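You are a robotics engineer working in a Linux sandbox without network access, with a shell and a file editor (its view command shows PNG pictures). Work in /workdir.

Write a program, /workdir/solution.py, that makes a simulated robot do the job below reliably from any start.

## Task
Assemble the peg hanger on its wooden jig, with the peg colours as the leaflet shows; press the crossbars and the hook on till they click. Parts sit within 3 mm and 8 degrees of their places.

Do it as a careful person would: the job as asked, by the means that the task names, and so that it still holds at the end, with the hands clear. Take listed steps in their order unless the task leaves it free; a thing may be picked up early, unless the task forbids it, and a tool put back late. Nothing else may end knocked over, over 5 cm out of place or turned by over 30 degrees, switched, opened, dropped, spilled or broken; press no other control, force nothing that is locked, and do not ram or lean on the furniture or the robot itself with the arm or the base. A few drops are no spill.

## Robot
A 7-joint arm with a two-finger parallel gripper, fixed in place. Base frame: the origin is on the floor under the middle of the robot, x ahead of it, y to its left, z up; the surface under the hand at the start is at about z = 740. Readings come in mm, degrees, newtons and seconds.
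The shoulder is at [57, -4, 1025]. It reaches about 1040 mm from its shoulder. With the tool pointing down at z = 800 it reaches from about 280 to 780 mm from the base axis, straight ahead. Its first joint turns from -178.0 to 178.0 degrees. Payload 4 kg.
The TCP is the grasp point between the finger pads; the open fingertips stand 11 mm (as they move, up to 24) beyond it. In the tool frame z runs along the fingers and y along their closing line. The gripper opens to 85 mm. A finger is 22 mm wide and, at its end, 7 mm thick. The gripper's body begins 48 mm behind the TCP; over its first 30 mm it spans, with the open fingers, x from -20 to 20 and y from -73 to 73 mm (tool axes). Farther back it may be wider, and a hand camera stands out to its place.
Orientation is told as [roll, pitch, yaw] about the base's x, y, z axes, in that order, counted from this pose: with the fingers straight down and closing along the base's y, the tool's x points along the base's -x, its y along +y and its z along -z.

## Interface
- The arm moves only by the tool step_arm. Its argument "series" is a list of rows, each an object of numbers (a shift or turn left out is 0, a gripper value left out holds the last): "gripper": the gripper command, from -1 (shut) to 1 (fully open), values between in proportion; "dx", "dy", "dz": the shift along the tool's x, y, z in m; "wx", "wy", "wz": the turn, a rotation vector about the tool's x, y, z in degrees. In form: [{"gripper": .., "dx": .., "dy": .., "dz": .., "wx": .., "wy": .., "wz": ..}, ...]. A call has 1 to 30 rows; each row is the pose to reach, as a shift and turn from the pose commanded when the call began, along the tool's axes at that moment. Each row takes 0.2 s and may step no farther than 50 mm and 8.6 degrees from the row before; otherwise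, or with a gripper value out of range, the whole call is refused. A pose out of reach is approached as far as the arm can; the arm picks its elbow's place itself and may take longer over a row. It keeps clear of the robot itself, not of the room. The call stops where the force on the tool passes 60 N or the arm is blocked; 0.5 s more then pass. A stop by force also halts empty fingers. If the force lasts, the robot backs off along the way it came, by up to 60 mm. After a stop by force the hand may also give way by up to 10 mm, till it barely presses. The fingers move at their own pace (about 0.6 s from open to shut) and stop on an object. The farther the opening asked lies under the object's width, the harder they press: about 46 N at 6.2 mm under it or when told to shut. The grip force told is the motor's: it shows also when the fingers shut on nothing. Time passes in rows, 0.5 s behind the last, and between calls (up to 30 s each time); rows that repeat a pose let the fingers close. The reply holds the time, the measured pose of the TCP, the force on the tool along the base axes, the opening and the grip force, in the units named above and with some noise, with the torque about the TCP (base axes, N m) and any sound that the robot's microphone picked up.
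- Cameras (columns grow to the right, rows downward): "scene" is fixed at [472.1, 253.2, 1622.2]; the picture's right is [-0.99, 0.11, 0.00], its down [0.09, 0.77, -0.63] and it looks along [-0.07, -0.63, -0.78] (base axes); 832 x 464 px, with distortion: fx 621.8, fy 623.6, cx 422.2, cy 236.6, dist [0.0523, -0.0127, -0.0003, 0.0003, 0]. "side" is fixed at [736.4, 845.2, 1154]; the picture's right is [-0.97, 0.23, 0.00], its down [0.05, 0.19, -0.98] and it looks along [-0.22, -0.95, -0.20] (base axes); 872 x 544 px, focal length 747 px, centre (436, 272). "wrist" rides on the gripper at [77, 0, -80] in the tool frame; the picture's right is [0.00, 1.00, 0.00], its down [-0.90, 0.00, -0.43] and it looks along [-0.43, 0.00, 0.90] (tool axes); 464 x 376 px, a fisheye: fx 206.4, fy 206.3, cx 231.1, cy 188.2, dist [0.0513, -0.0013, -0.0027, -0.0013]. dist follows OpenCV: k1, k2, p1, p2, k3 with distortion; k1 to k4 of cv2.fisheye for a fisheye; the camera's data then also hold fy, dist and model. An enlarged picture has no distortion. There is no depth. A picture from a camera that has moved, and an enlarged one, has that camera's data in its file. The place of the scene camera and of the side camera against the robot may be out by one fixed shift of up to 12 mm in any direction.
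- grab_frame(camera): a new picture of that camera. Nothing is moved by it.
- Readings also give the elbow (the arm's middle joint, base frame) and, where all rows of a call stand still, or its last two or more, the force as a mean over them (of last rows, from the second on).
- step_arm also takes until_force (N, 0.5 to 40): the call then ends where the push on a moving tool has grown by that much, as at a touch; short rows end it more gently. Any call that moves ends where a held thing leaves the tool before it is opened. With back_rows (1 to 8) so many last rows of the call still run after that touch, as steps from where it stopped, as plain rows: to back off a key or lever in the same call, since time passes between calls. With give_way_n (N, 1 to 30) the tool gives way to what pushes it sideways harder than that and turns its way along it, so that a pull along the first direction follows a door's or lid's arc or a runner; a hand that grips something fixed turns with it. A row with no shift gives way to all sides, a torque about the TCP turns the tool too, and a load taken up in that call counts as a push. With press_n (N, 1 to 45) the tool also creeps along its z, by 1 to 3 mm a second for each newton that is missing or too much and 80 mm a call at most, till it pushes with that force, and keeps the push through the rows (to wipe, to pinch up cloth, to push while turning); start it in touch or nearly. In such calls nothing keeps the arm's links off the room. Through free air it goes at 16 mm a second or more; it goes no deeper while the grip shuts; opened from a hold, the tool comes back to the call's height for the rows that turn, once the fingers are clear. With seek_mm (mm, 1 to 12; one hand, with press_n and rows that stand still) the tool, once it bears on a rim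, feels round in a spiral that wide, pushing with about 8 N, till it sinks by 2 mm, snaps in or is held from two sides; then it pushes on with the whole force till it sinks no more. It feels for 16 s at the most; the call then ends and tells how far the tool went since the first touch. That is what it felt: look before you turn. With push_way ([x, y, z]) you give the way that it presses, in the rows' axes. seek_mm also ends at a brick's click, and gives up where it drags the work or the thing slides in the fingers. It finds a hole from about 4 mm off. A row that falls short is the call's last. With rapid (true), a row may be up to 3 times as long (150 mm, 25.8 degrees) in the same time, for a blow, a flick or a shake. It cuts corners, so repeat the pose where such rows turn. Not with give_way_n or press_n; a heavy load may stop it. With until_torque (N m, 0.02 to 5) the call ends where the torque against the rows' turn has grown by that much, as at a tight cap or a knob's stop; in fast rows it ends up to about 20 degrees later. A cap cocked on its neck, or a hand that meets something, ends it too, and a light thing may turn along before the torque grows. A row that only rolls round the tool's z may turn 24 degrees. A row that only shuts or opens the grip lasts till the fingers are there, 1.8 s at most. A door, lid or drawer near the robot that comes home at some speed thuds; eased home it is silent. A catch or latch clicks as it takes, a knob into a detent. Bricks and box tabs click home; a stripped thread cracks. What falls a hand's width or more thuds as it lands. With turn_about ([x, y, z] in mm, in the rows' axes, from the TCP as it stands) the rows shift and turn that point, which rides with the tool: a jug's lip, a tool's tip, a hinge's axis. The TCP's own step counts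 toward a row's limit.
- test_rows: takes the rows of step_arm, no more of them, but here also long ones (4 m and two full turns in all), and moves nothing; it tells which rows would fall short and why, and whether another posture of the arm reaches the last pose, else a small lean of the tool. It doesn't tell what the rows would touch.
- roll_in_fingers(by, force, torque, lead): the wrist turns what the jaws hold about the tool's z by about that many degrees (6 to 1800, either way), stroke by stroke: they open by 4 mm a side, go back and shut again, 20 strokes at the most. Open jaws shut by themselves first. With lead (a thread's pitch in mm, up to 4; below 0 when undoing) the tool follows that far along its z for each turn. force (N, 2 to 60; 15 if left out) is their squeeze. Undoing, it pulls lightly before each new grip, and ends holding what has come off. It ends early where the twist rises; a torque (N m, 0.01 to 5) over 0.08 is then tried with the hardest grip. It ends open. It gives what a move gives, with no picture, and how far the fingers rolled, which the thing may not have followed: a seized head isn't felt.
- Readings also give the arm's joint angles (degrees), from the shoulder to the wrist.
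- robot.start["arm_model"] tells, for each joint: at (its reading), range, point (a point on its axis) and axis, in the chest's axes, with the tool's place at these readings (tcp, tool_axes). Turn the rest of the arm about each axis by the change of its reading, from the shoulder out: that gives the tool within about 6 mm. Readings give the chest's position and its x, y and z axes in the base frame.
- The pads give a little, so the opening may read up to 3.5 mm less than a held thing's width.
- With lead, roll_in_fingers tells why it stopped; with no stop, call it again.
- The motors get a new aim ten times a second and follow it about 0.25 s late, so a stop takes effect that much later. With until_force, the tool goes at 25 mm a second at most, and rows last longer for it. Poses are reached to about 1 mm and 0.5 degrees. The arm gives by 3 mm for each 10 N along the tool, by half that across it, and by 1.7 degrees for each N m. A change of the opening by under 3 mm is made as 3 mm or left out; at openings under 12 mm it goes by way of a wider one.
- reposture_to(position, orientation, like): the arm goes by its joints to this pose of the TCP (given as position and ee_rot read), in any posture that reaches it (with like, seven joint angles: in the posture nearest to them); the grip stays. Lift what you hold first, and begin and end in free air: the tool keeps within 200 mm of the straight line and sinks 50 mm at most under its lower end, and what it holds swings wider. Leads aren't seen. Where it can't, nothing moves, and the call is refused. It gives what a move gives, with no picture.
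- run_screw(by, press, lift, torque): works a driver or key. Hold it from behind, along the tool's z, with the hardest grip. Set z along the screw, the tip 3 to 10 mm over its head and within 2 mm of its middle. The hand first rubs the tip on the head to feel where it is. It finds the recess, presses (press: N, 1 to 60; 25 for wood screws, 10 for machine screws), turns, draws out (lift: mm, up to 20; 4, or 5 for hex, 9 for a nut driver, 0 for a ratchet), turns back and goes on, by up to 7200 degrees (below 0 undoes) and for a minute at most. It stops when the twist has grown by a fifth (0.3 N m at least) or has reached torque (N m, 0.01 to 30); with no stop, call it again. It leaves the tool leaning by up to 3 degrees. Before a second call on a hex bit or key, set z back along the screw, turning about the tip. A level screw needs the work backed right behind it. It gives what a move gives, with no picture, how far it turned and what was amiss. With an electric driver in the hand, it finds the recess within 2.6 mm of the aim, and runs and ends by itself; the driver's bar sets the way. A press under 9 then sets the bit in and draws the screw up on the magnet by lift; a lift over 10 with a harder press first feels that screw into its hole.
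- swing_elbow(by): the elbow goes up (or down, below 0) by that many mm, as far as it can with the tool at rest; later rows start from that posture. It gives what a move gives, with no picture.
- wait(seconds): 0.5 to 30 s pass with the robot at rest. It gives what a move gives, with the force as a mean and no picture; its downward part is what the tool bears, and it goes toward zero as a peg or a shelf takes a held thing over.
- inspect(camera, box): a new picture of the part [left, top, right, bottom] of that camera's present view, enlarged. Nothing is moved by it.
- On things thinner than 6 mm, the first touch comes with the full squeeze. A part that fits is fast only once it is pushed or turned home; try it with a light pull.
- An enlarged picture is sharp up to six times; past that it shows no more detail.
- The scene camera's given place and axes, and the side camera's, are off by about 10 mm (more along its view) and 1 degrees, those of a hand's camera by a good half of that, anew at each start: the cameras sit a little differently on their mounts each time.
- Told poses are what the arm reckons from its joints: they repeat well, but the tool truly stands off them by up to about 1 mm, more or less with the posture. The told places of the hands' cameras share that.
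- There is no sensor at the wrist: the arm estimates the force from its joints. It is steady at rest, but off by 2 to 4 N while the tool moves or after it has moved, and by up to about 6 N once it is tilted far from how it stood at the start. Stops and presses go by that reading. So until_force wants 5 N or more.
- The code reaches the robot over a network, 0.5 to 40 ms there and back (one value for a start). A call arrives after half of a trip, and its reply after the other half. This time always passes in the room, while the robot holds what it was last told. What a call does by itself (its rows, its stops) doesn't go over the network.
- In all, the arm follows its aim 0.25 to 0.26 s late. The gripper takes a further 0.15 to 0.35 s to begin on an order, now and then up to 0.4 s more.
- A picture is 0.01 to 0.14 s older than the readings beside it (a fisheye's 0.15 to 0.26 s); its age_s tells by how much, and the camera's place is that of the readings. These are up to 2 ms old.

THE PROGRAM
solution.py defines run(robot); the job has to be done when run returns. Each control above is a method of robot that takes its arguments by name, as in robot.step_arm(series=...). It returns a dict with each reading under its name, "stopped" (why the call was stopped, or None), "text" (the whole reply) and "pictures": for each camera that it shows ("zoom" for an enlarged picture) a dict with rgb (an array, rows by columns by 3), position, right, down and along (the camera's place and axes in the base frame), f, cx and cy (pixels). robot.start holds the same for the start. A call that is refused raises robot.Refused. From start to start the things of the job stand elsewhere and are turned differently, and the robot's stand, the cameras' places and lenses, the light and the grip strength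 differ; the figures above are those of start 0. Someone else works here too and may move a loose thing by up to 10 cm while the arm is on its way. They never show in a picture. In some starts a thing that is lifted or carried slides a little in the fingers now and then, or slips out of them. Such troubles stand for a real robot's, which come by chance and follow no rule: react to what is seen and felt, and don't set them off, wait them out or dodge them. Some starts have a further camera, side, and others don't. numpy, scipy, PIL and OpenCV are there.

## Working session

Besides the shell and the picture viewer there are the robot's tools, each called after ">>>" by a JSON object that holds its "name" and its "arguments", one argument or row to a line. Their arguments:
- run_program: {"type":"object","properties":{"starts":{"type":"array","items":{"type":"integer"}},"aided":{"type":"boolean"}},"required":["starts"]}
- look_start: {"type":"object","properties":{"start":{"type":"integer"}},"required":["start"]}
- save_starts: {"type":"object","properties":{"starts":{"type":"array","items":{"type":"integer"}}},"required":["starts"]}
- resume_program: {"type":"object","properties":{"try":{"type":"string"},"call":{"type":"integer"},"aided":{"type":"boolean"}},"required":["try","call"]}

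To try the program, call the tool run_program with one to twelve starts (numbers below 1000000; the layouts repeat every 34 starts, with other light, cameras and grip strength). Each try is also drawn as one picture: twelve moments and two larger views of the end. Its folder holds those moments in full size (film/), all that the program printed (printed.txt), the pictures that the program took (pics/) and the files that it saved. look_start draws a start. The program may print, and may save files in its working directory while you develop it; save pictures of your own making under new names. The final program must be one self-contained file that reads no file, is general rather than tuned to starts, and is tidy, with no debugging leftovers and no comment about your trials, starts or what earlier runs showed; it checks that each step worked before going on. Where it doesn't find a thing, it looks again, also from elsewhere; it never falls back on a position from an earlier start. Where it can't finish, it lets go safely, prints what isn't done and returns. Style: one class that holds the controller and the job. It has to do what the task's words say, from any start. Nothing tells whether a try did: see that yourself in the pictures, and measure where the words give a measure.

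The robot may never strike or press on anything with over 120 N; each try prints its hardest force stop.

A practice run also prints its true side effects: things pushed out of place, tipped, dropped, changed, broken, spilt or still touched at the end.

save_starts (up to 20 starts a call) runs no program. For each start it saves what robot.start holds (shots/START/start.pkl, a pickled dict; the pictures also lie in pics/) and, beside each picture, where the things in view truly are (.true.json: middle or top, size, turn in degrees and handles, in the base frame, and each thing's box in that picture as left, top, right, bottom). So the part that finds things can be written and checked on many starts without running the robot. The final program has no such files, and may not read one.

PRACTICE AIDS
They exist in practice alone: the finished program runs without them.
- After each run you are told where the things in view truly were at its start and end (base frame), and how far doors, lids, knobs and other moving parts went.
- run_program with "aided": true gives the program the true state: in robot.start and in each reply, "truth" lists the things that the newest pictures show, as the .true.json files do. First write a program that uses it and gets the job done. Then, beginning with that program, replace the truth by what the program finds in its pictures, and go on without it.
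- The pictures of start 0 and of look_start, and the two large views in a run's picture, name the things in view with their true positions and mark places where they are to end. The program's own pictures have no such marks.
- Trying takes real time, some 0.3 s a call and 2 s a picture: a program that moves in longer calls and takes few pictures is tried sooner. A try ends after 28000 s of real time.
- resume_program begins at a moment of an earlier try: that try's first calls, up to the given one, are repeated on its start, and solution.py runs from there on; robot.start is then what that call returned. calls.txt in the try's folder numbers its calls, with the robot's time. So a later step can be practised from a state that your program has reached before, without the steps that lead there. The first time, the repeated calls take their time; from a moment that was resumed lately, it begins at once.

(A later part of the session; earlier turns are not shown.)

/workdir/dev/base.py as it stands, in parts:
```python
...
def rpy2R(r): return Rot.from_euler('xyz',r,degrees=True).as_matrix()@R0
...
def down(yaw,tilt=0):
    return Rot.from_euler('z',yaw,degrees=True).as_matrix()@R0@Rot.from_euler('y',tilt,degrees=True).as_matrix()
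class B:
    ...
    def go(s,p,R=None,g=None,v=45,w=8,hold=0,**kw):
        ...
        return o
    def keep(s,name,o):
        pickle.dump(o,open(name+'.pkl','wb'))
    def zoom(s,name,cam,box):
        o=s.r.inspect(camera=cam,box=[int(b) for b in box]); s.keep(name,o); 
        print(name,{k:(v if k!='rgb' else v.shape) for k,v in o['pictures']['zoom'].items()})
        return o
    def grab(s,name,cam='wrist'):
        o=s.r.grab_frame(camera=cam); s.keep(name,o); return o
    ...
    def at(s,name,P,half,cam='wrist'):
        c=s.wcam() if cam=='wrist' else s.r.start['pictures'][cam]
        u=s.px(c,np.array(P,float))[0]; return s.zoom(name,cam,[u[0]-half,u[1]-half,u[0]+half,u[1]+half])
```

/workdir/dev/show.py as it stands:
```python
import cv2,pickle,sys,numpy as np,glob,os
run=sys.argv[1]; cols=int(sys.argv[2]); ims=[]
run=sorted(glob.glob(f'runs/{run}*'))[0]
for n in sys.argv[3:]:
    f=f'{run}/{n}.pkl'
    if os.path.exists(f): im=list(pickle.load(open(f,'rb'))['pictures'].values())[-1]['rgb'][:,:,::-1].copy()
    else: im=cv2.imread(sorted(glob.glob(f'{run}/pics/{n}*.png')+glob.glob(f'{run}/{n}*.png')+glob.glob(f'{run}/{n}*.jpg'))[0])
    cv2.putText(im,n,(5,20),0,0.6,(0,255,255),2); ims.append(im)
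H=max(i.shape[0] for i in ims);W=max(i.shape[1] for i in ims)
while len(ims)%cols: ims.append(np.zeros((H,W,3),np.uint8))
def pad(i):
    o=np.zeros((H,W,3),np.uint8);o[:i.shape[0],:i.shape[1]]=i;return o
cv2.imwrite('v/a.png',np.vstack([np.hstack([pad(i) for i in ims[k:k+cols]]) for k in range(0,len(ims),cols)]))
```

View /workdir/v/b.png

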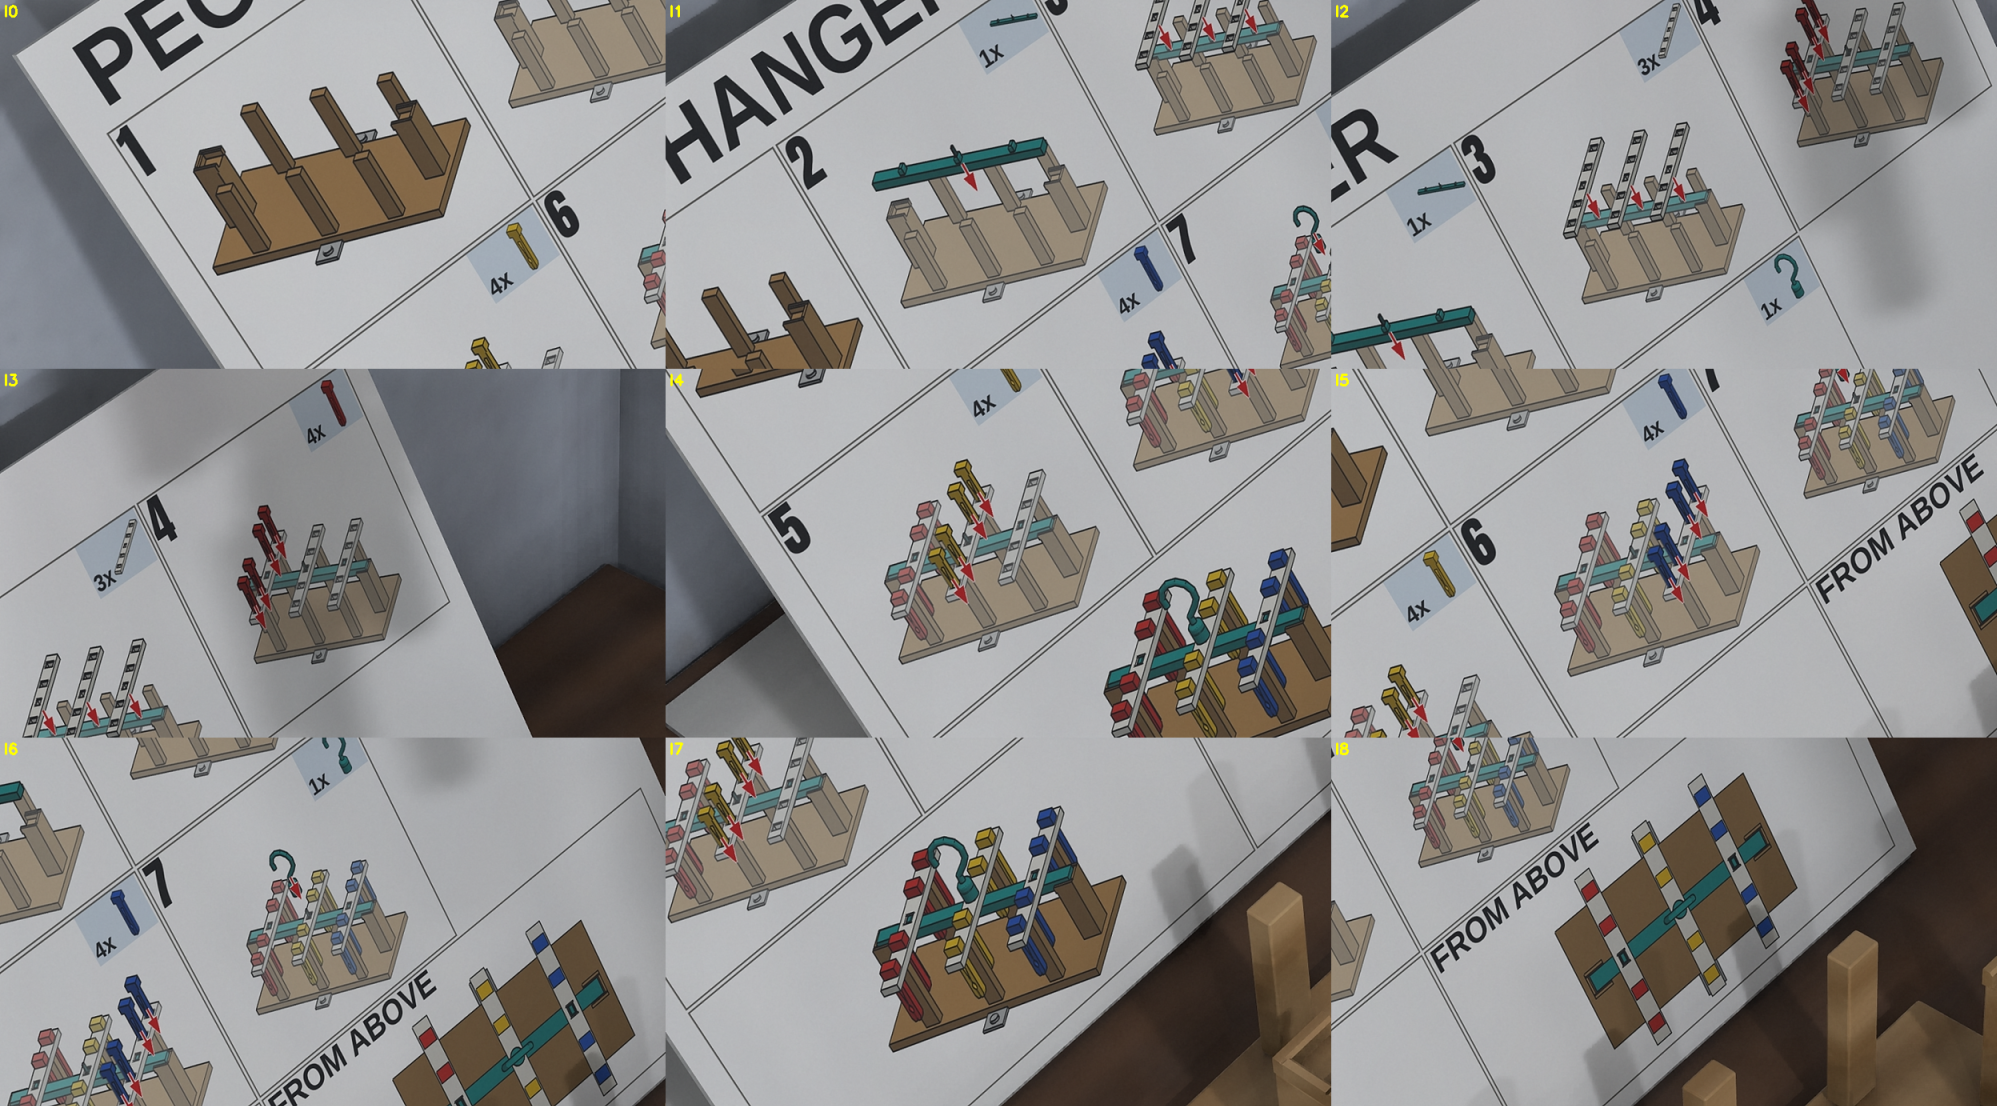

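View /workdir/v/a.png

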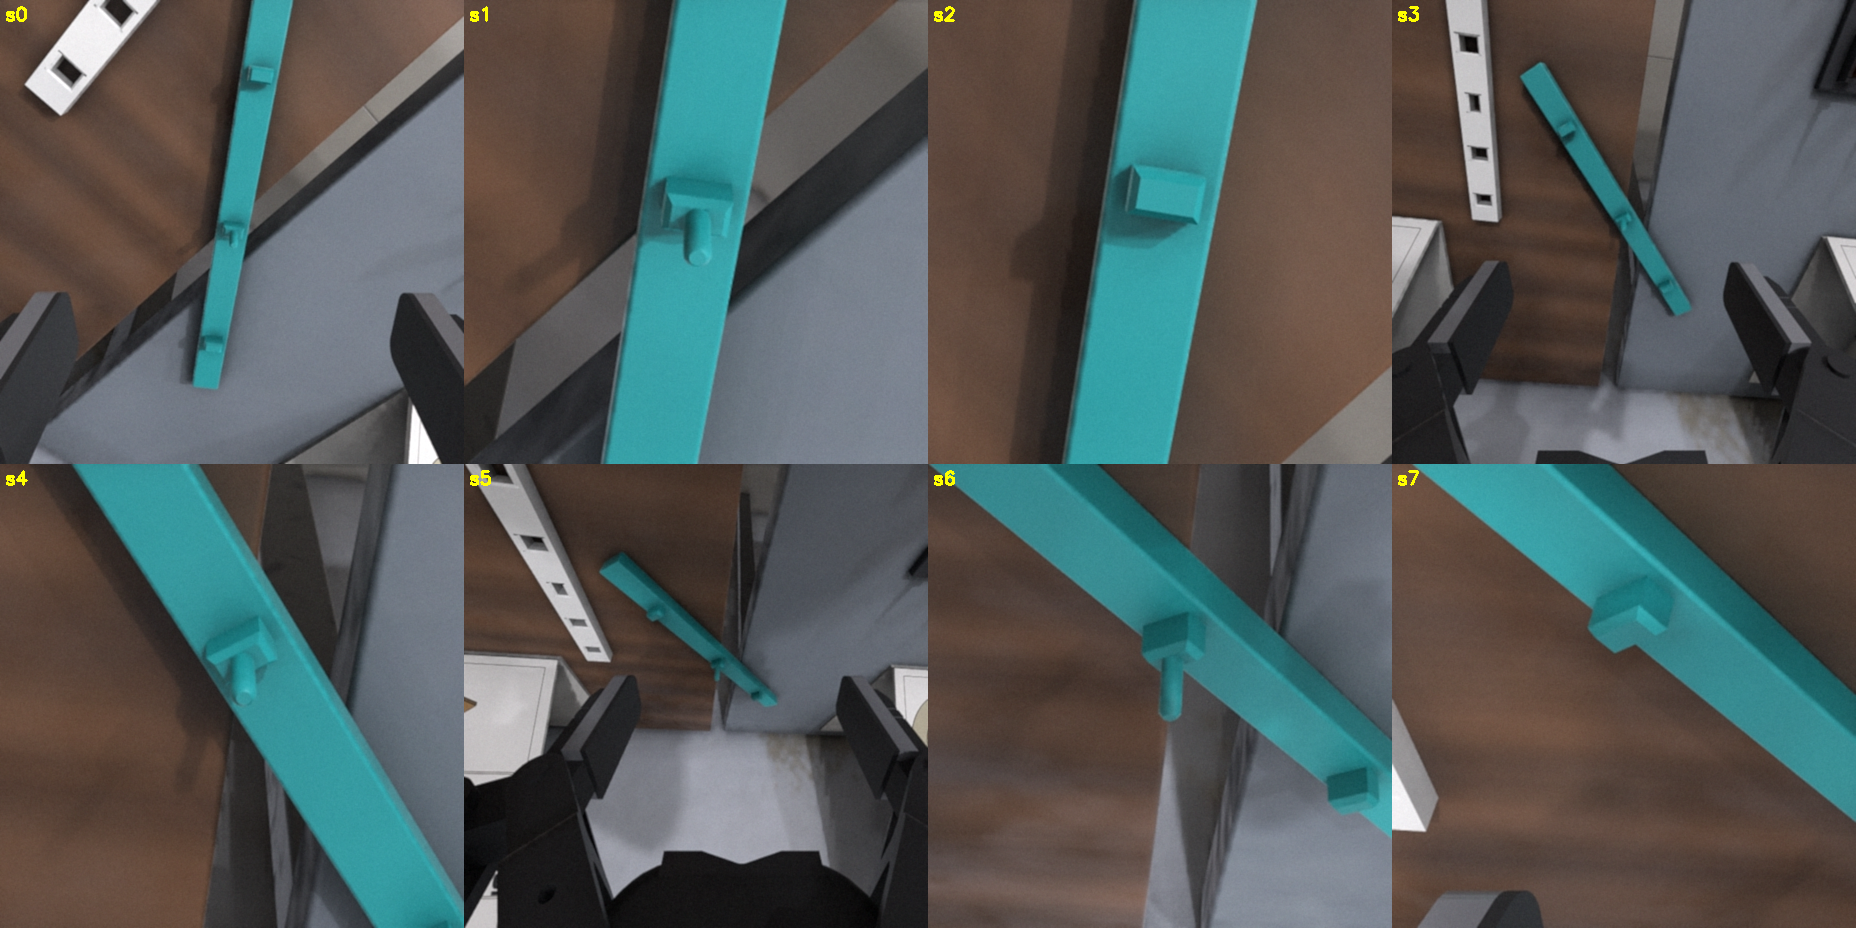

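```bash
cd /workdir; python3 - <<'E'
s=open('dev/base.py').read()
a=s.index('    def go('); b=s.index('    def keep(')
s=s[:a]+'''    def go(s,p,yaw=None,tilt=None,g=None,v=45,w=8,hold=0,**kw):
        if not hasattr(s,'yaw'): s.yaw=0.;s.tilt=0.
        p=np.array(p,float); yaw=s.yaw if yaw is None else yaw; tilt=s.tilt if tilt is None else tilt
        n=max(1,int(np.ceil(max(np.linalg.norm(p-s.p)/v,np.hypot(yaw-s.yaw,tilt-s.tilt)/w))))
        if n+hold>30:
            s.go((p+s.p)/2,(yaw+s.yaw)/2,(tilt+s.tilt)/2,g,v,w,**kw); return s.go(p,yaw,tilt,g,v,w,hold,**kw)
        rows=[]
        for i in range(1,n+1+hold):
            t=min(1,i/n); R=down(s.yaw+t*(yaw-s.yaw),s.tilt+t*(tilt-s.tilt))
            d=s.R.T@(p-s.p)*t; rv=Rot.from_matrix(s.R.T@R).as_rotvec(degrees=True)
            row=dict(zip(['dx','dy','dz','wx','wy','wz'],map(float,list(d/1000)+list(rv))))
            if g is not None: row['gripper']=g/42.5-1
            rows.append(row)
        o=s.r.step_arm(series=rows,**kw); s.last=o; s.yaw,s.tilt=yaw,tilt
        if o['stopped']:
            s.p=np.array(o['position'],float); s.R=rpy2R(o['ee_rot'])
        else: s.p,s.R=p,R
        print('go',np.round(p,1),yaw,tilt,'->',o['position'],o['ee_rot'],o['wrist_force'],o['opening'],o['stopped'],o['joint angles'])
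        if np.linalg.norm(s.p-o['position'])>6 and not kw: print(o['text']); raise SystemExit
        return o
'''+s[b:]
s=s.replace("        print(name,{k:(v if k!='rgb' else v.shape) for k,v in o['pictures']['zoom'].items()})\n","")
s=s.replace("box=[int(b) for b in box]); s.keep(name,o);","box=[int(np.clip(b,0,m)) for b,m in zip(box,s.r.start['pictures'][cam]['rgb'].shape[1::-1]*2)]); o['tool']={k:v for k,v in s.last.items() if k!='pictures'}; s.keep(name,o);")
open('dev/base.py','w').write(s)
E
cat dev/base.py > solution.py; cat >> solution.py <<'E'
def run(robot):
    b=B(robot)
    J=np.array([377,-437,780.]); U=np.array([1,1,0])/2**.5; V=np.array([1,-1,0])/2**.5
    def d(y): return np.array([np.cos(np.radians(y)),np.sin(np.radians(y)),0])
    Z=np.array([0,0,1.])
    b.at('t0',[307,-346,1200],110,'side')
    b.go([350,-380,1000],90)
    b.at('t1',[350,-380,1100],110,'side')
    b.go([350,-380,1000],90,g=14,hold=5)
    b.at('t2',[350,-380,1100],110,'side')
    b.at('t3',[350,-380,1020],45,'side')
    b.go([350,-380,1000],90,g=85,hold=5)
    for i,y in enumerate([45,90,135,180,225,270]):
        b.go(J+Z*170+d(y)*15-V*20,y); b.go(b.p,hold=2)
        b.at(f'j{i}',J,125)
        b.at(f'jc{i}',J+U*110+Z*30,38)
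        b.at(f'jd{i}',J-U*110+Z*30,38)
    # crossbar
    C=np.array([493,-238,748.])
    b.go(C+Z*200,205)
    for i,y in enumerate([205,115,25]):
        b.go(C+Z*90+d(y)*30,y); b.go(b.p,hold=2)
        b.at(f'c{i}',C,110); b.at(f'cc{i}',C,38)
    b.go([400,-350,1000],25)
    P=np.array([202,-498,800.])
    b.go(P+Z*150,45)
    for i,(y,t) in enumerate([(45,0),(0,0),(-45,0),(-45,-25)]):
        b.go(P+Z*50,y,t); b.go(b.p,hold=2)
        b.at(f'p{i}',P,100); b.at(f'pp{i}',P,38)
    b.go(P+Z*150,-45,0)
    b.go([250,-660,930],-45,0)
    b.grab('g0')
    b.zoom('h0','wrist',[130,60,330,260])
    b.at('h1',[275,-715,745],45)
E
```

```text
(no output)
```

>>> {"name": "run_program", "arguments": {
  "starts": [0]
}}

```text
start 0: the program ran to its end; ended at 57 s after 73 calls; force stops 0; side effects: none; picture: runs/005_start0/film.png
truly, at the start (base frame, mm): hanger spine middle [721.0, -228.0, 754.0], turned 172.0 degrees; red peg middle [202.0, -555.0, 779.0], turned -135.0 degrees; red peg middle [202.0, -498.0, 779.0], turned -135.0 degrees; red peg middle [173.0, -640.0, 779.0], turned -135.0 degrees; red peg middle [173.0, -583.0, 779.0], turned -135.0 degrees; yellow peg middle [117.0, -583.0, 779.0], turned -135.0 degrees; yellow peg middle [258.0, -555.0, 779.0], turned -135.0 degrees; yellow peg middle [173.0, -527.0, 779.0], turned -135.0 degrees; yellow peg middle [202.0, -612.0, 779.0], turned -135.0 degrees; blue peg middle [230.0, -583.0, 779.0], turned -135.0 degrees; blue peg middle [145.0, -555.0, 779.0], turned -135.0 degrees; blue peg middle [230.0, -527.0, 779.0], turned -135.0 degrees; blue peg middle [145.0, -612.0, 779.0], turned -135.0 degrees; white crossbar middle [339.0, -333.0, 744.0], turned -34.0 degrees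; white crossbar middle [493.0, -238.0, 744.0], turned -155.0 degrees; white crossbar middle [598.0, -254.0, 744.0], turned -135.0 degrees
truly, at the end (base frame, mm): hanger spine middle [721.0, -228.0, 754.0], turned 172.0 degrees; red peg middle [202.0, -555.0, 779.0], turned -135.0 degrees; red peg middle [202.0, -498.0, 779.0], turned -135.0 degrees; red peg middle [173.0, -640.0, 779.0], turned -135.0 degrees; red peg middle [173.0, -583.0, 779.0], turned -135.0 degrees; yellow peg middle [117.0, -583.0, 779.0], turned -135.0 degrees; yellow peg middle [258.0, -555.0, 779.0], turned -135.0 degrees; yellow peg middle [173.0, -527.0, 779.0], turned -135.0 degrees; yellow peg middle [202.0, -612.0, 779.0], turned -135.0 degrees; blue peg middle [230.0, -583.0, 779.0], turned -135.0 degrees; blue peg middle [145.0, -555.0, 779.0], turned -135.0 degrees; blue peg middle [230.0, -527.0, 779.0], turned -135.0 degrees; blue peg middle [145.0, -612.0, 779.0], turned -135.0 degrees; white crossbar middle [339.0, -333.0, 744.0], turned -34.0 degrees; white crossbar middle [493.0, -238.0, 744.0], turned -155.0 degrees; white crossbar middle [598.0, -254.0, 744.0], turned -135.0 degrees
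205 0.0 -> [465.1, -250.5, 838.1] [0.1, -0.1, -155.0] [0.6, -1.0, 0.1] 85.1 None [-45.8, 38.5, -21.9, 96.8, 18.3, 48.2, 41.0]
go [ 480.3 -210.8  838. ] 115 0.0 -> [480.0, -210.6, 837.6] [0.0, 0.0, 115.0] [0.0, -2.1, -3.2] 85.1 None [-25.4, 35.5, 2.1, 98.8, -1.7, 45.7, -36.7]
go [ 480.3 -210.8  838. ] 115 0.0 -> [480.0, -210.7, 837.6] [0.0, 0.0, 115.0] [-0.4, -2.1, -2.5] 85.1 None [-25.4, 35.6, 2.1, 98.8, -1.7, 45.7, -36.7]
go [ 520.2 -225.3  838. ] 25 0.0 -> [520.4, -225.5, 838.2] [-0.2, -0.1, 24.8] [-1.6, 2.3, -0.9] 85.1 None [-9.5, 41.7, 27.6, 90.5, -22.6, 53.2, -110.5]
go [ 520.2 -225.3  838. ] 25 0.0 -> [520.1, -225.6, 838.2] [-0.2, -0.1, 24.9] [-1.6, 2.3, -0.9] 85.1 None [-9.6, 41.6, 27.5, 90.6, -22.6, 53.2, -110.3]
go [ 400. -350. 1000.] 25 0.0 -> [400.1, -350.1, 1000.3] [0.0, 0.0, 25.0] [0.9, -0.9, -1.6] 85.1 None [-25.3, 28.3, 33.4, 81.5, -15.7, 74.9, -95.5]
go [ 202. -498.  950.] 45 0.0 -> [202.7, -498.0, 950.4] [0.1, 0.1, 44.9] [1.6, 1.1, -0.4] 85.1 None [-57.4, 34.2, 28.3, 80.4, -16.3, 69.5, -47.8]
go [ 202. -498.  850.] 45 0 -> [201.7, -498.4, 849.6] [0.1, 0.1, 44.9] [1.5, 0.6, 0.4] 85.1 None [-58.7, 41.1, 25.9, 88.4, -20.3, 55.3, -44.4]
go [ 202. -498.  850.] 45 0 -> [201.7, -498.5, 849.9] [0.1, 0.1, 44.9] [1.5, 0.7, 0.4] 85.1 None [-58.7, 41.1, 25.9, 88.4, -20.3, 55.3, -44.4]
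go [ 202. -498.  850.] 0 0 -> [202.1, -497.9, 850.0] [-0.1, 0.1, -0.2] [0.1, -0.7, -0.3] 85.1 None [-51.9, 43.3, 37.8, 88.9, -29.6, 58.0, -82.1]
go [ 202. -498.  850.] 0 0 -> [202.0, -498.1, 850.0] [-0.1, 0.1, -0.1] [0.1, -0.8, -0.3] 85.1 None [-52.0, 43.3, 37.8, 88.9, -29.6, 57.9, -81.9]
go [ 202. -498.  850.] -45 0 -> [202.3, -498.0, 850.2] [-0.2, 0.0, -45.3] [-0.4, -0.8, 0.8] 85.1 None [-46.3, 46.8, 49.1, 89.1, -38.4, 62.1, -120.4]
go [ 202. -498.  850.] -45 0 -> [202.3, -498.4, 850.6] [-0.2, -0.1, -45.1] [-0.6, -0.7, 0.7] 85.1 None [-46.3, 46.7, 49.1, 89.1, -38.4, 62.1, -120.3]
go [ 202. -498.  850.] -45 -25 -> [201.7, -498.2, 850.4] [-0.3, -25.0, -44.7] [-0.7, 1.6, 0.0] 85.1 None [-63.9, 33.3, 27.3, 112.6, -64.9, 33.7, -85.2]
go [ 202. -498.  850.] -45 -25 -> [201.6, -498.3, 850.3] [-0.2, -25.0, -44.7] [-0.8, 1.8, 0.0] 85.1 None [-63.9, 33.4, 27.3, 112.5, -64.8, 33.8, -85.2]
go [ 202. -498.  950.] -45 0 -> [202.0, -497.9, 949.8] [0.2, -0.1, -44.8] [1.7, -0.3, -1.2] 85.1 None [-45.8, 39.3, 51.4, 81.0, -31.1, 74.5, -125.7]
go [ 250. -660.  930.] -45 0 -> [249.9, -660.1, 929.8] [0.1, 0.3, -44.8] [0.6, 2.3, -1.1] 85.1 None [-66.3, 64.6, 44.9, 23.8, -40.0, 98.0, -141.8]
```

```bash
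cd /workdir; python3 dev/show.py 005 2 t0 t1 t2 t3; cp v/a.png v/b.png; python3 dev/show.py 005 4 j0 jc0 jd0 j2 c0 cc0 cc1 h1 p0 pp0 pp2 pp3
```

```text
(no output)
```

View /workdir/v/b.png

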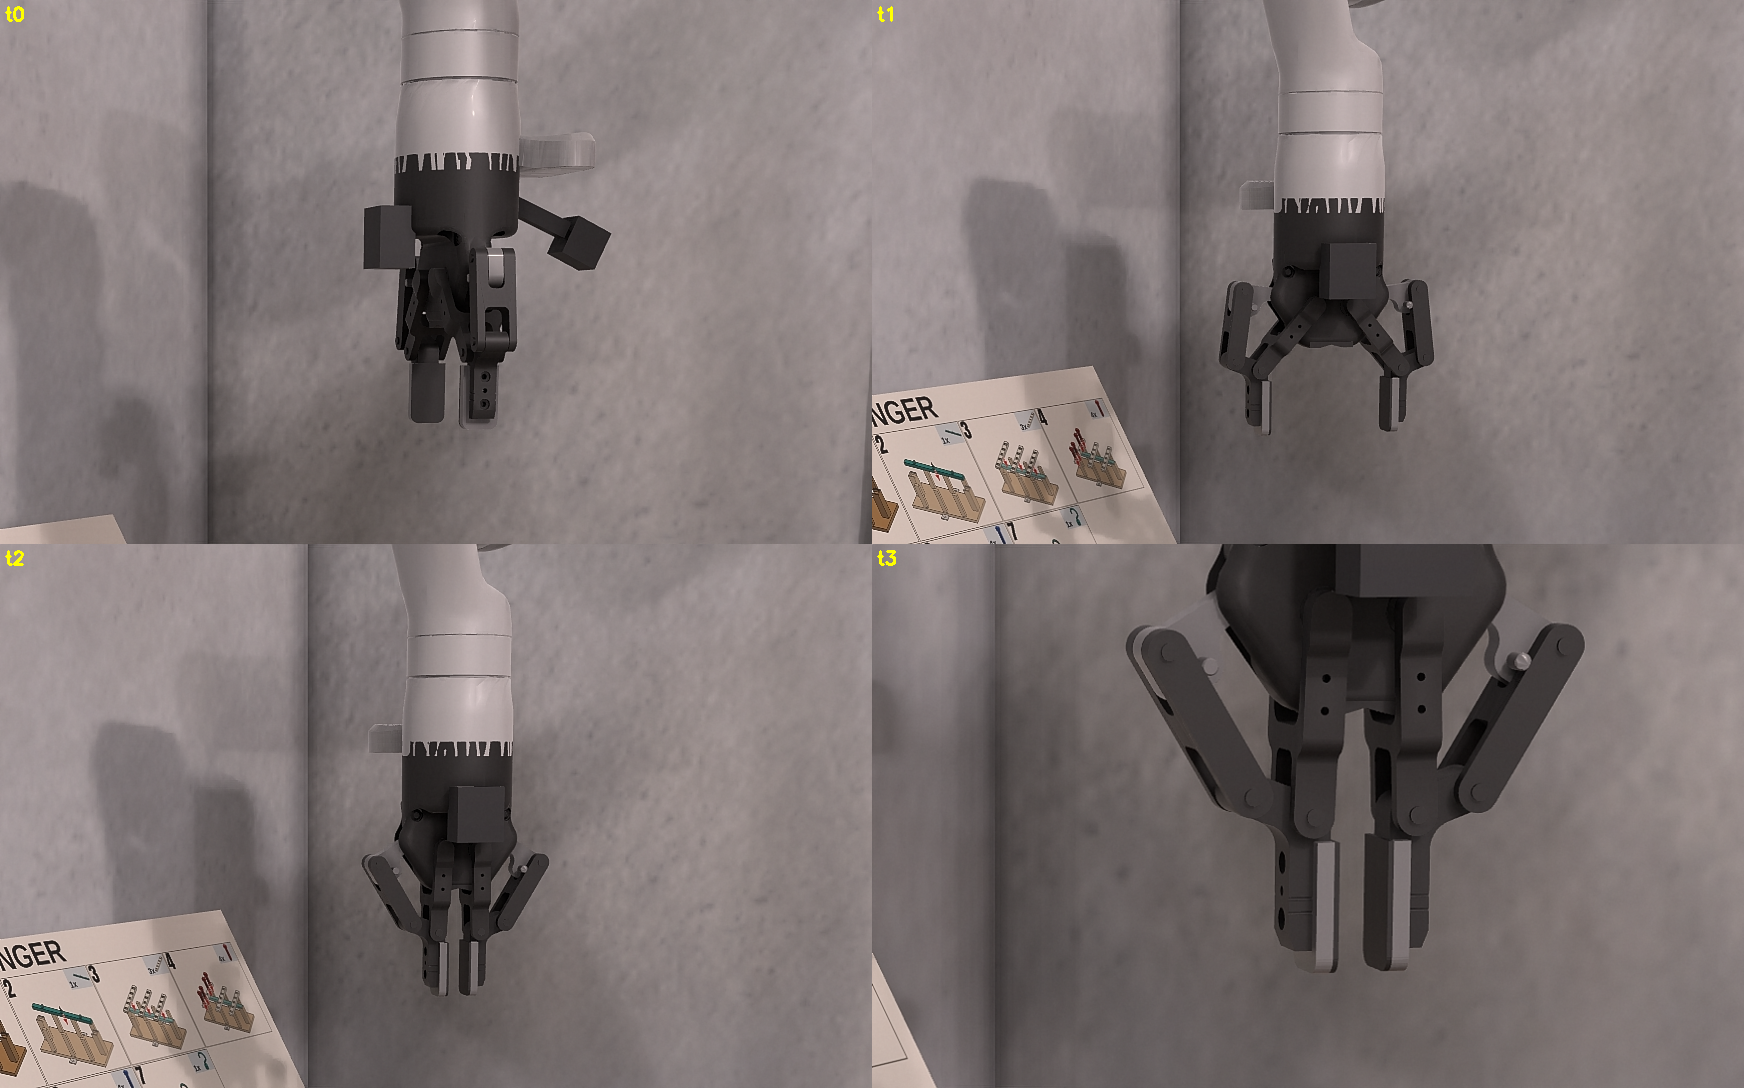

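View /workdir/v/a.png

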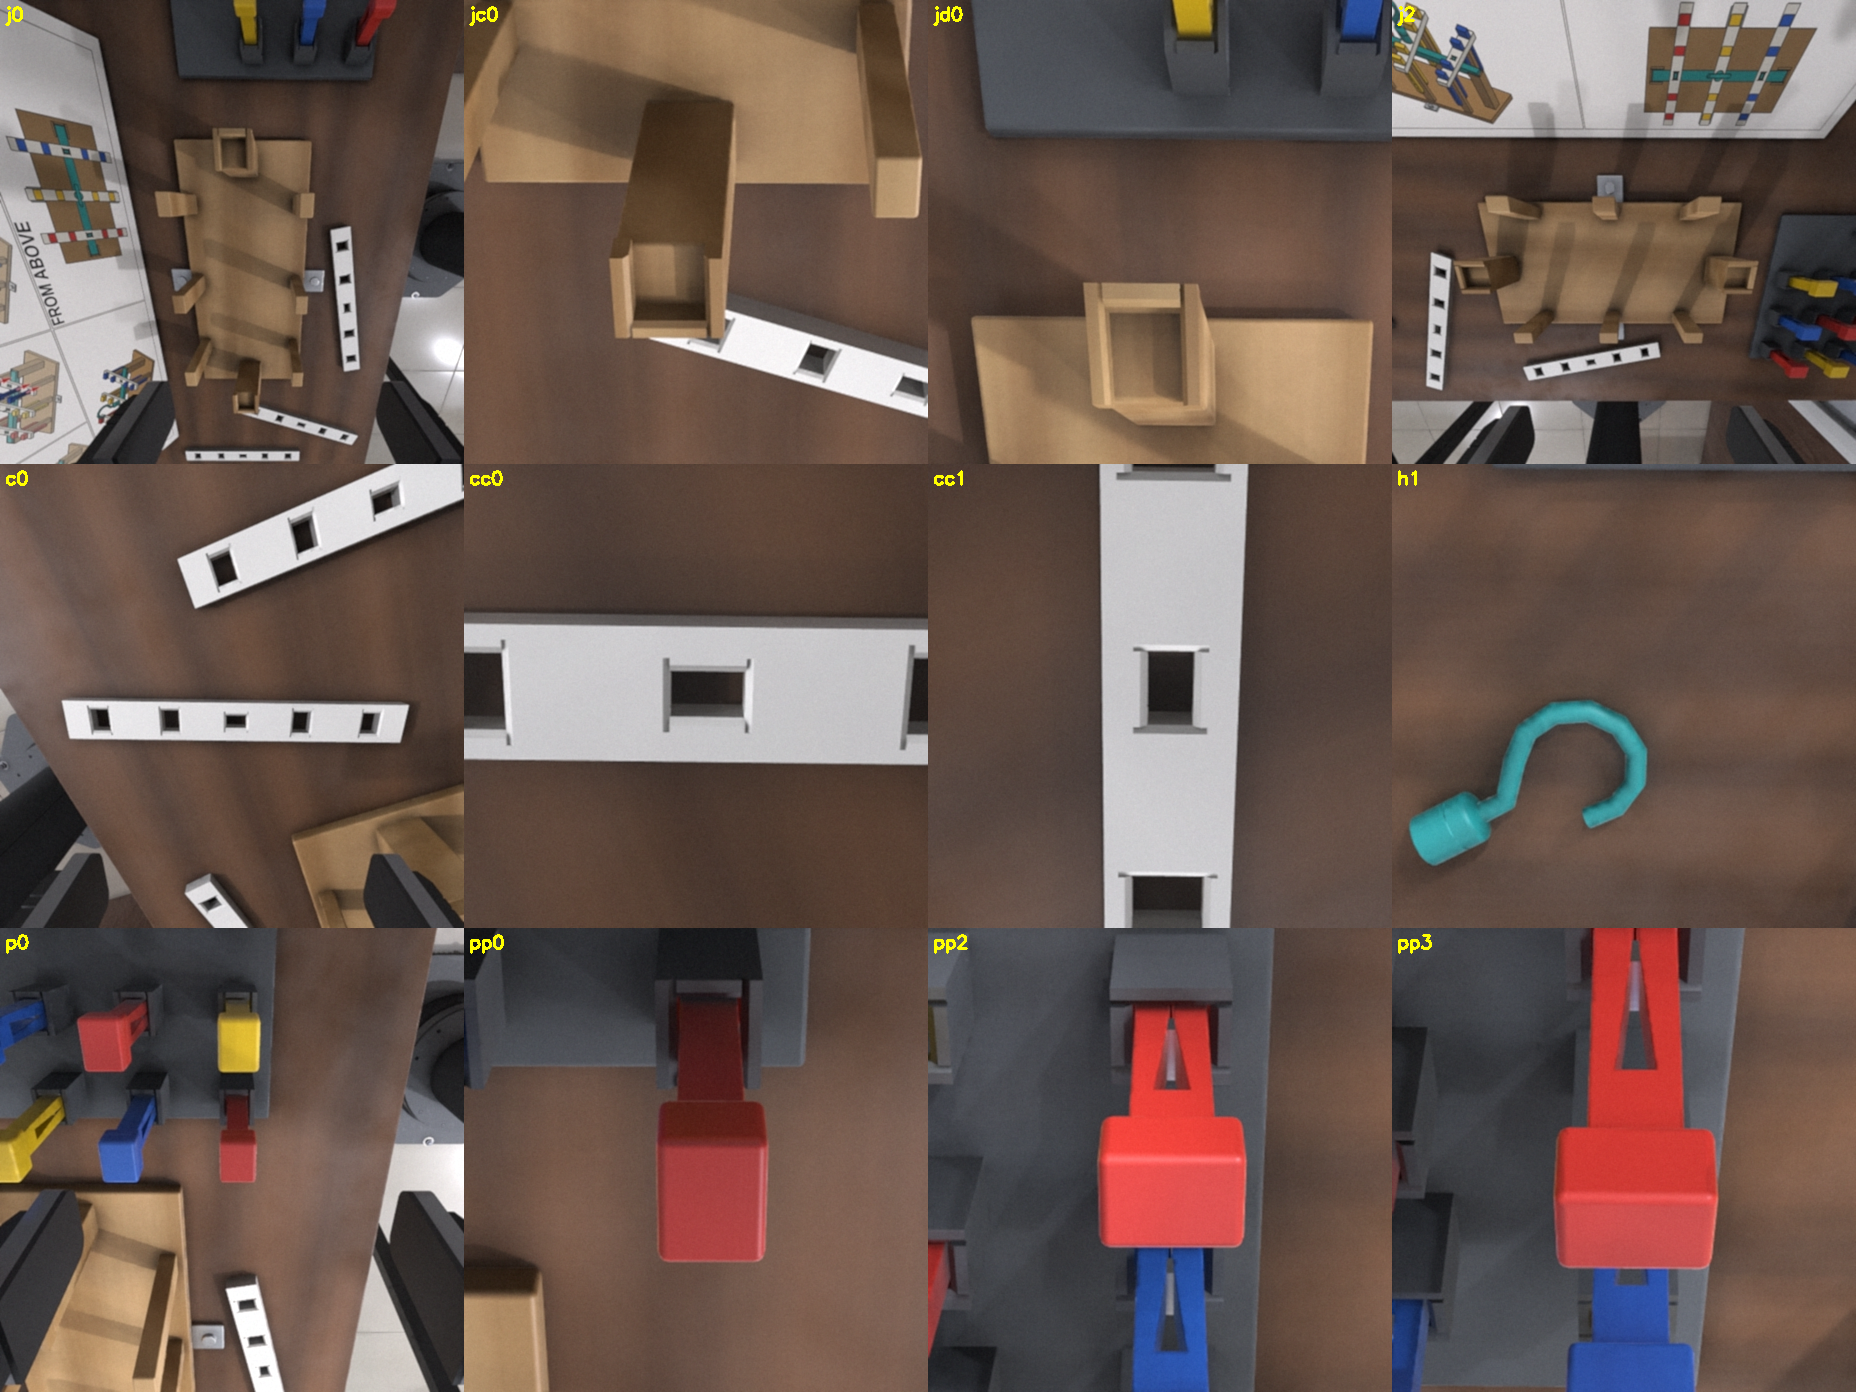

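```bash
cd /workdir; cat > dev/geo.py <<'E'
import numpy as np, cv2, pickle, glob, itertools
from scipy.spatial.transform import Rotation as Rot
from scipy.optimize import least_squares
from scipy.ndimage import map_coordinates, gaussian_filter1d
R0=np.diag([-1.,1,-1])
def rpy2R(r): return Rot.from_euler('xyz',r,degrees=True).as_matrix()@R0
def T(R=np.eye(3),p=(0,0,0)):
    M=np.eye(4);M[:3,:3]=R;M[:3,3]=p;return M
def tw(x): return T(Rot.from_rotvec(x[3:6],degrees=True).as_matrix(),x[:3])
def flat(x,y,z,yaw): return tw([x,y,z,0,0,yaw])
def ap(M,P): return np.asarray(P,float)@M[:3,:3].T+M[:3,3]
inv=np.linalg.inv
def camT(c):
    R=Rot.from_matrix(np.stack([c['right'],c['down'],c['along']],1)).as_matrix(); return T(R,c['position'])
def load(run,n):
    run=sorted(glob.glob(f'runs/{run}*'))[0]
    o=pickle.load(open(f'{run}/{n}.pkl','rb')); c=list(o['pictures'].values())[-1]; c['T']=camT(c); c['tool']=o.get('tool'); c['o']=o; return c
def proj(c,Tc,P):
    q=ap(inv(Tc),P); return q[...,:2]/q[...,2:]*c['f']+[c['cx'],c['cy']]
def ray(c,Tc,u):
    u=np.asarray(u,float); d=np.concatenate([(u-[c['cx'],c['cy']])/c['f'],np.ones(u.shape[:-1]+(1,))],-1)@Tc[:3,:3].T; return d/np.linalg.norm(d,axis=-1,keepdims=True)
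def atz(c,Tc,u,z):
    d=ray(c,Tc,u); return Tc[:3,3]+d*((z-Tc[2,3])/d[...,2:])
def hits(o,P,box,tmax=1.):
    d=P-o; d=np.where(abs(d)<1e-9,1e-9,d)
    a=(box[0]-o)/d;b=(box[1]-o)/d
    t0=np.minimum(a,b).max(-1);t1=np.maximum(a,b).min(-1)
    return (t0<t1)&(t0<tmax)&(t1>0)
def edges(boxes,eye,step=3,sil=True,margin=1.2):
    """points, directions, outward, box index"""
    out=[]
    for k,B in enumerate(boxes):
        B=np.array(B,float)
        for ax in range(3):
            i,j=(ax+1)%3,(ax+2)%3
            for si,sj in itertools.product((0,1),(0,1)):
                fi=(eye[i]-B[si,i])*(2*si-1)>0; fj=(eye[j]-B[sj,j])*(2*sj-1)>0
                if not(fi or fj) or (sil and fi==fj): continue
                L=B[1,ax]-B[0,ax]; n=max(2,int((L-2*margin)/step))
                if L<2*margin+.5: continue
                f=np.zeros((n,3)); f[:,i]=si; f[:,j]=sj; f[:,ax]=np.linspace(margin/L,1-margin/L,n)
                P=B[0]+f*(B[1]-B[0]); D=np.zeros(3);D[ax]=1; N=np.zeros(3);N[i]=2*si-1;N[j]=2*sj-1
                ok=np.ones(n,bool)
                for m,C in enumerate(boxes):
                    if m!=k: ok&=~hits(eye,P,np.array(C,float)+[[-.3],[.3]],1.)
                for a in np.where(ok)[0]: out.append(np.r_[k,f[a],D,N])
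    return np.array(out).reshape(-1,10)
def pts(boxes,E):
    B=np.array(boxes,float)[E[:,0].astype(int)]; return B[:,0]+E[:,1:4]*(B[:,1]-B[:,0])
def search(c,Tc,M,boxes,E,rng,img=None,minq=2.):
    P=pts(boxes,E); u=proj(c,Tc,ap(M,P)); t=proj(c,Tc,ap(M,P+E[:,4:7]*.1))-u; t/=np.linalg.norm(t,axis=1,keepdims=True)
    n=np.stack([-t[:,1],t[:,0]],1); o=proj(c,Tc,ap(M,P+E[:,7:10]*.1))-u; n*=np.sign((n*o).sum(1))[:,None]
    s=np.arange(-rng-3,rng+3.01,.5); X=u[:,None,None]+n[:,None,None]*s[None,:,None,None]+t[:,None,None]*np.arange(-2,2.1)[None,None,:,None]
    im=c['rgb'].astype(np.float32); H,W=im.shape[:2]
    ok=(X[...,0].min((1,2))>1)&(X[...,0].max((1,2))<W-2)&(X[...,1].min((1,2))>1)&(X[...,1].max((1,2))<H-2)
    if img is None:
        g=np.sqrt(sum(gaussian_filter1d(map_coordinates(im[...,k],[X[...,1],X[...,0]],order=1).mean(2),1.5,axis=1,order=1)**2 for k in range(3)))*2
    else: g=-gaussian_filter1d(map_coordinates(img,[X[...,1],X[...,0]],order=1).mean(2),1.5,axis=1,order=1)*2
    k=g[:,6:-6].argmax(1)+6; r=np.arange(len(k)); a,b,d=g[r,k-1],g[r,k],g[r,k+1]
    ok&=(b>minq)&(b>=a)&(b>=d); off=s[k]+.25*(a-d)/np.minimum(a-2*b+d,-1e-6)
    return ok,u+n*off[:,None],n
def draw(c,Tc,M,boxes,sc=2,im=None,sil=False,step=.7):
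    if im is None: im=cv2.resize(c['rgb'][:,:,::-1],None,fx=sc,fy=sc,interpolation=cv2.INTER_CUBIC)
    E=edges(boxes,ap(inv(M),Tc[:3,3]),step,sil,0.01)
    for x,y in (proj(c,Tc,ap(M,pts(boxes,E)))+.5)*sc-.5:
        x,y=int(round(x)),int(round(y))
        if 0<=x<im.shape[1] and 0<=y<im.shape[0]: im[y,x]=(0,255,0)
    return im
def tile(ims,cols,name='v/a.png'):
    ims=list(ims);H=max(i.shape[0] for i in ims);W=max(i.shape[1] for i in ims)
    while len(ims)%cols: ims.append(np.zeros((H,W,3),np.uint8))
    def pad(i):
        o=np.zeros((H,W,3),np.uint8);o[:i.shape[0],:i.shape[1]]=i;return o
    cv2.imwrite(name,np.vstack([np.hstack([pad(i) for i in ims[k:k+cols]]) for k in range(0,len(ims),cols)]))
def ortho(c,Tc,M,z,xr,yr,res=4):
    x,y=np.meshgrid(np.arange(xr[0],xr[1],1/res),np.arange(yr[1],yr[0],-1/res))
    u=proj(c,Tc,ap(M,np.stack([x,y,0*x+z],-1))).astype(np.float32)
    return cv2.remap(c['rgb'][:,:,::-1].copy(),u[...,0],u[...,1],cv2.INTER_CUBIC)
E
cat > dev/cal0.py <<'E'
import sys; sys.path.insert(0,'dev')
from geo import *
cs=[load('005',n) for n in ['c0','c1','c2']]
for c in cs+[load('005','j0')]:
    t=c['tool']; print(np.round(inv(T(rpy2R(t['ee_rot']),t['position']))@c['T'],4)[:3].tolist(), c['f'],c['cx'],c['cy'])
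def model(x): return [[[-85-x[10],-9.5-x[11],0],[85+x[10],9.5+x[11],8]]]
x=np.zeros(12); x[6:10]=[493,-238,740,-65]
for rng in [20,12,6,3,2]:
    obs=[]
    for c in cs:
        Tc=c['T']@tw(x); M=flat(*x[6:10]); E=edges(model(x),ap(inv(M),Tc[:3,3]),1.5)
        ok,u,n=search(c,Tc,M,model(x),E,rng,c['rgb'][...,2].astype(np.float32)); obs.append((c,E[ok],u[ok],n[ok]))
    def f(x): return np.concatenate([((proj(c,c['T']@tw(x),ap(flat(*x[6:10]),pts(model(x),E)))-u)*n).sum(1) for c,E,u,n in obs]+[x[:3]/5,x[3:6]/.6,x[10:]/.1,[(x[8]-740)/.5]])
    r=least_squares(f,x,loss='soft_l1',f_scale=.5); x=r.x; print(np.round(x,2),np.median(abs(r.fun)))
np.save('dev/he0.npy',x[:6])
ims=[]
for n in ['j0','j2','j4']:
    c=load('005',n); ims.append(ortho(c,c['T']@tw(x),flat(377,-437,740,45),8,[-160,160],[-120,120],2))
for n in ['j0','j2','j4']:
    c=load('005',n); ims.append(ortho(c,c['T']@tw(x),flat(377,-437,740,45),80,[-160,160],[-120,120],2))
tile(ims,3)
E
python3 dev/cal0.py
```

```text
[[0.0025, -0.9031, -0.4295, 77.2852], [1.0, 0.0019, 0.0018, -0.5], [-0.0008, -0.4295, 0.9031, -79.636]] 332.9 234.6 322.9
[[0.0009, -0.9028, -0.43, 76.6206], [1.0, 0.0009, 0.0002, -0.5723], [0.0002, -0.43, 0.9028, -79.7]] 333.9 234.8 320.7
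[[0.0024, -0.9025, -0.4307, 76.2475], [1.0, 0.002, 0.0015, 0.2307], [-0.0005, -0.4307, 0.9025, -79.6345]] 333.9 234.8 320.7
[[0.0011, -0.903, -0.4295, 76.2971], [1.0, 0.0014, -0.0004, 0.0598], [0.001, -0.4295, 0.903, -79.5]] 262.8 274.2 328.6
[-4.6000e-01 -2.3200e+00  5.5400e+00 -1.0400e+00  5.0000e-02 -1.0000e-02
  4.9318e+02 -2.3765e+02  7.4002e+02 -6.5610e+01  4.0000e-02 -4.9000e-01] 0.3438811651615261
[-4.9000e-01 -2.3600e+00  5.6900e+00 -1.0400e+00  5.0000e-02 -0.0000e+00
  4.9319e+02 -2.3767e+02  7.4002e+02 -6.5630e+01  4.0000e-02 -4.9000e-01] 0.37213015351658646
[-4.9000e-01 -2.3600e+00  5.6900e+00 -1.0400e+00  5.0000e-02 -0.0000e+00
  4.9319e+02 -2.3767e+02  7.4002e+02 -6.5630e+01  4.0000e-02 -4.9000e-01] 0.37500209117913935
[-4.9000e-01 -2.3600e+00  5.6900e+00 -1.0400e+00  5.0000e-02 -0.0000e+00
  4.9319e+02 -2.3767e+02  7.4002e+02 -6.5630e+01  4.0000e-02 -4.9000e-01] 0.37493023709938134
[-4.7000e-01 -2.3600e+00  5.6900e+00 -1.0400e+00  4.0000e-02 -1.0000e-02
  4.9319e+02 -2.3767e+02  7.4002e+02 -6.5630e+01  4.0000e-02 -4.9000e-01] 0.37275603502316534
```

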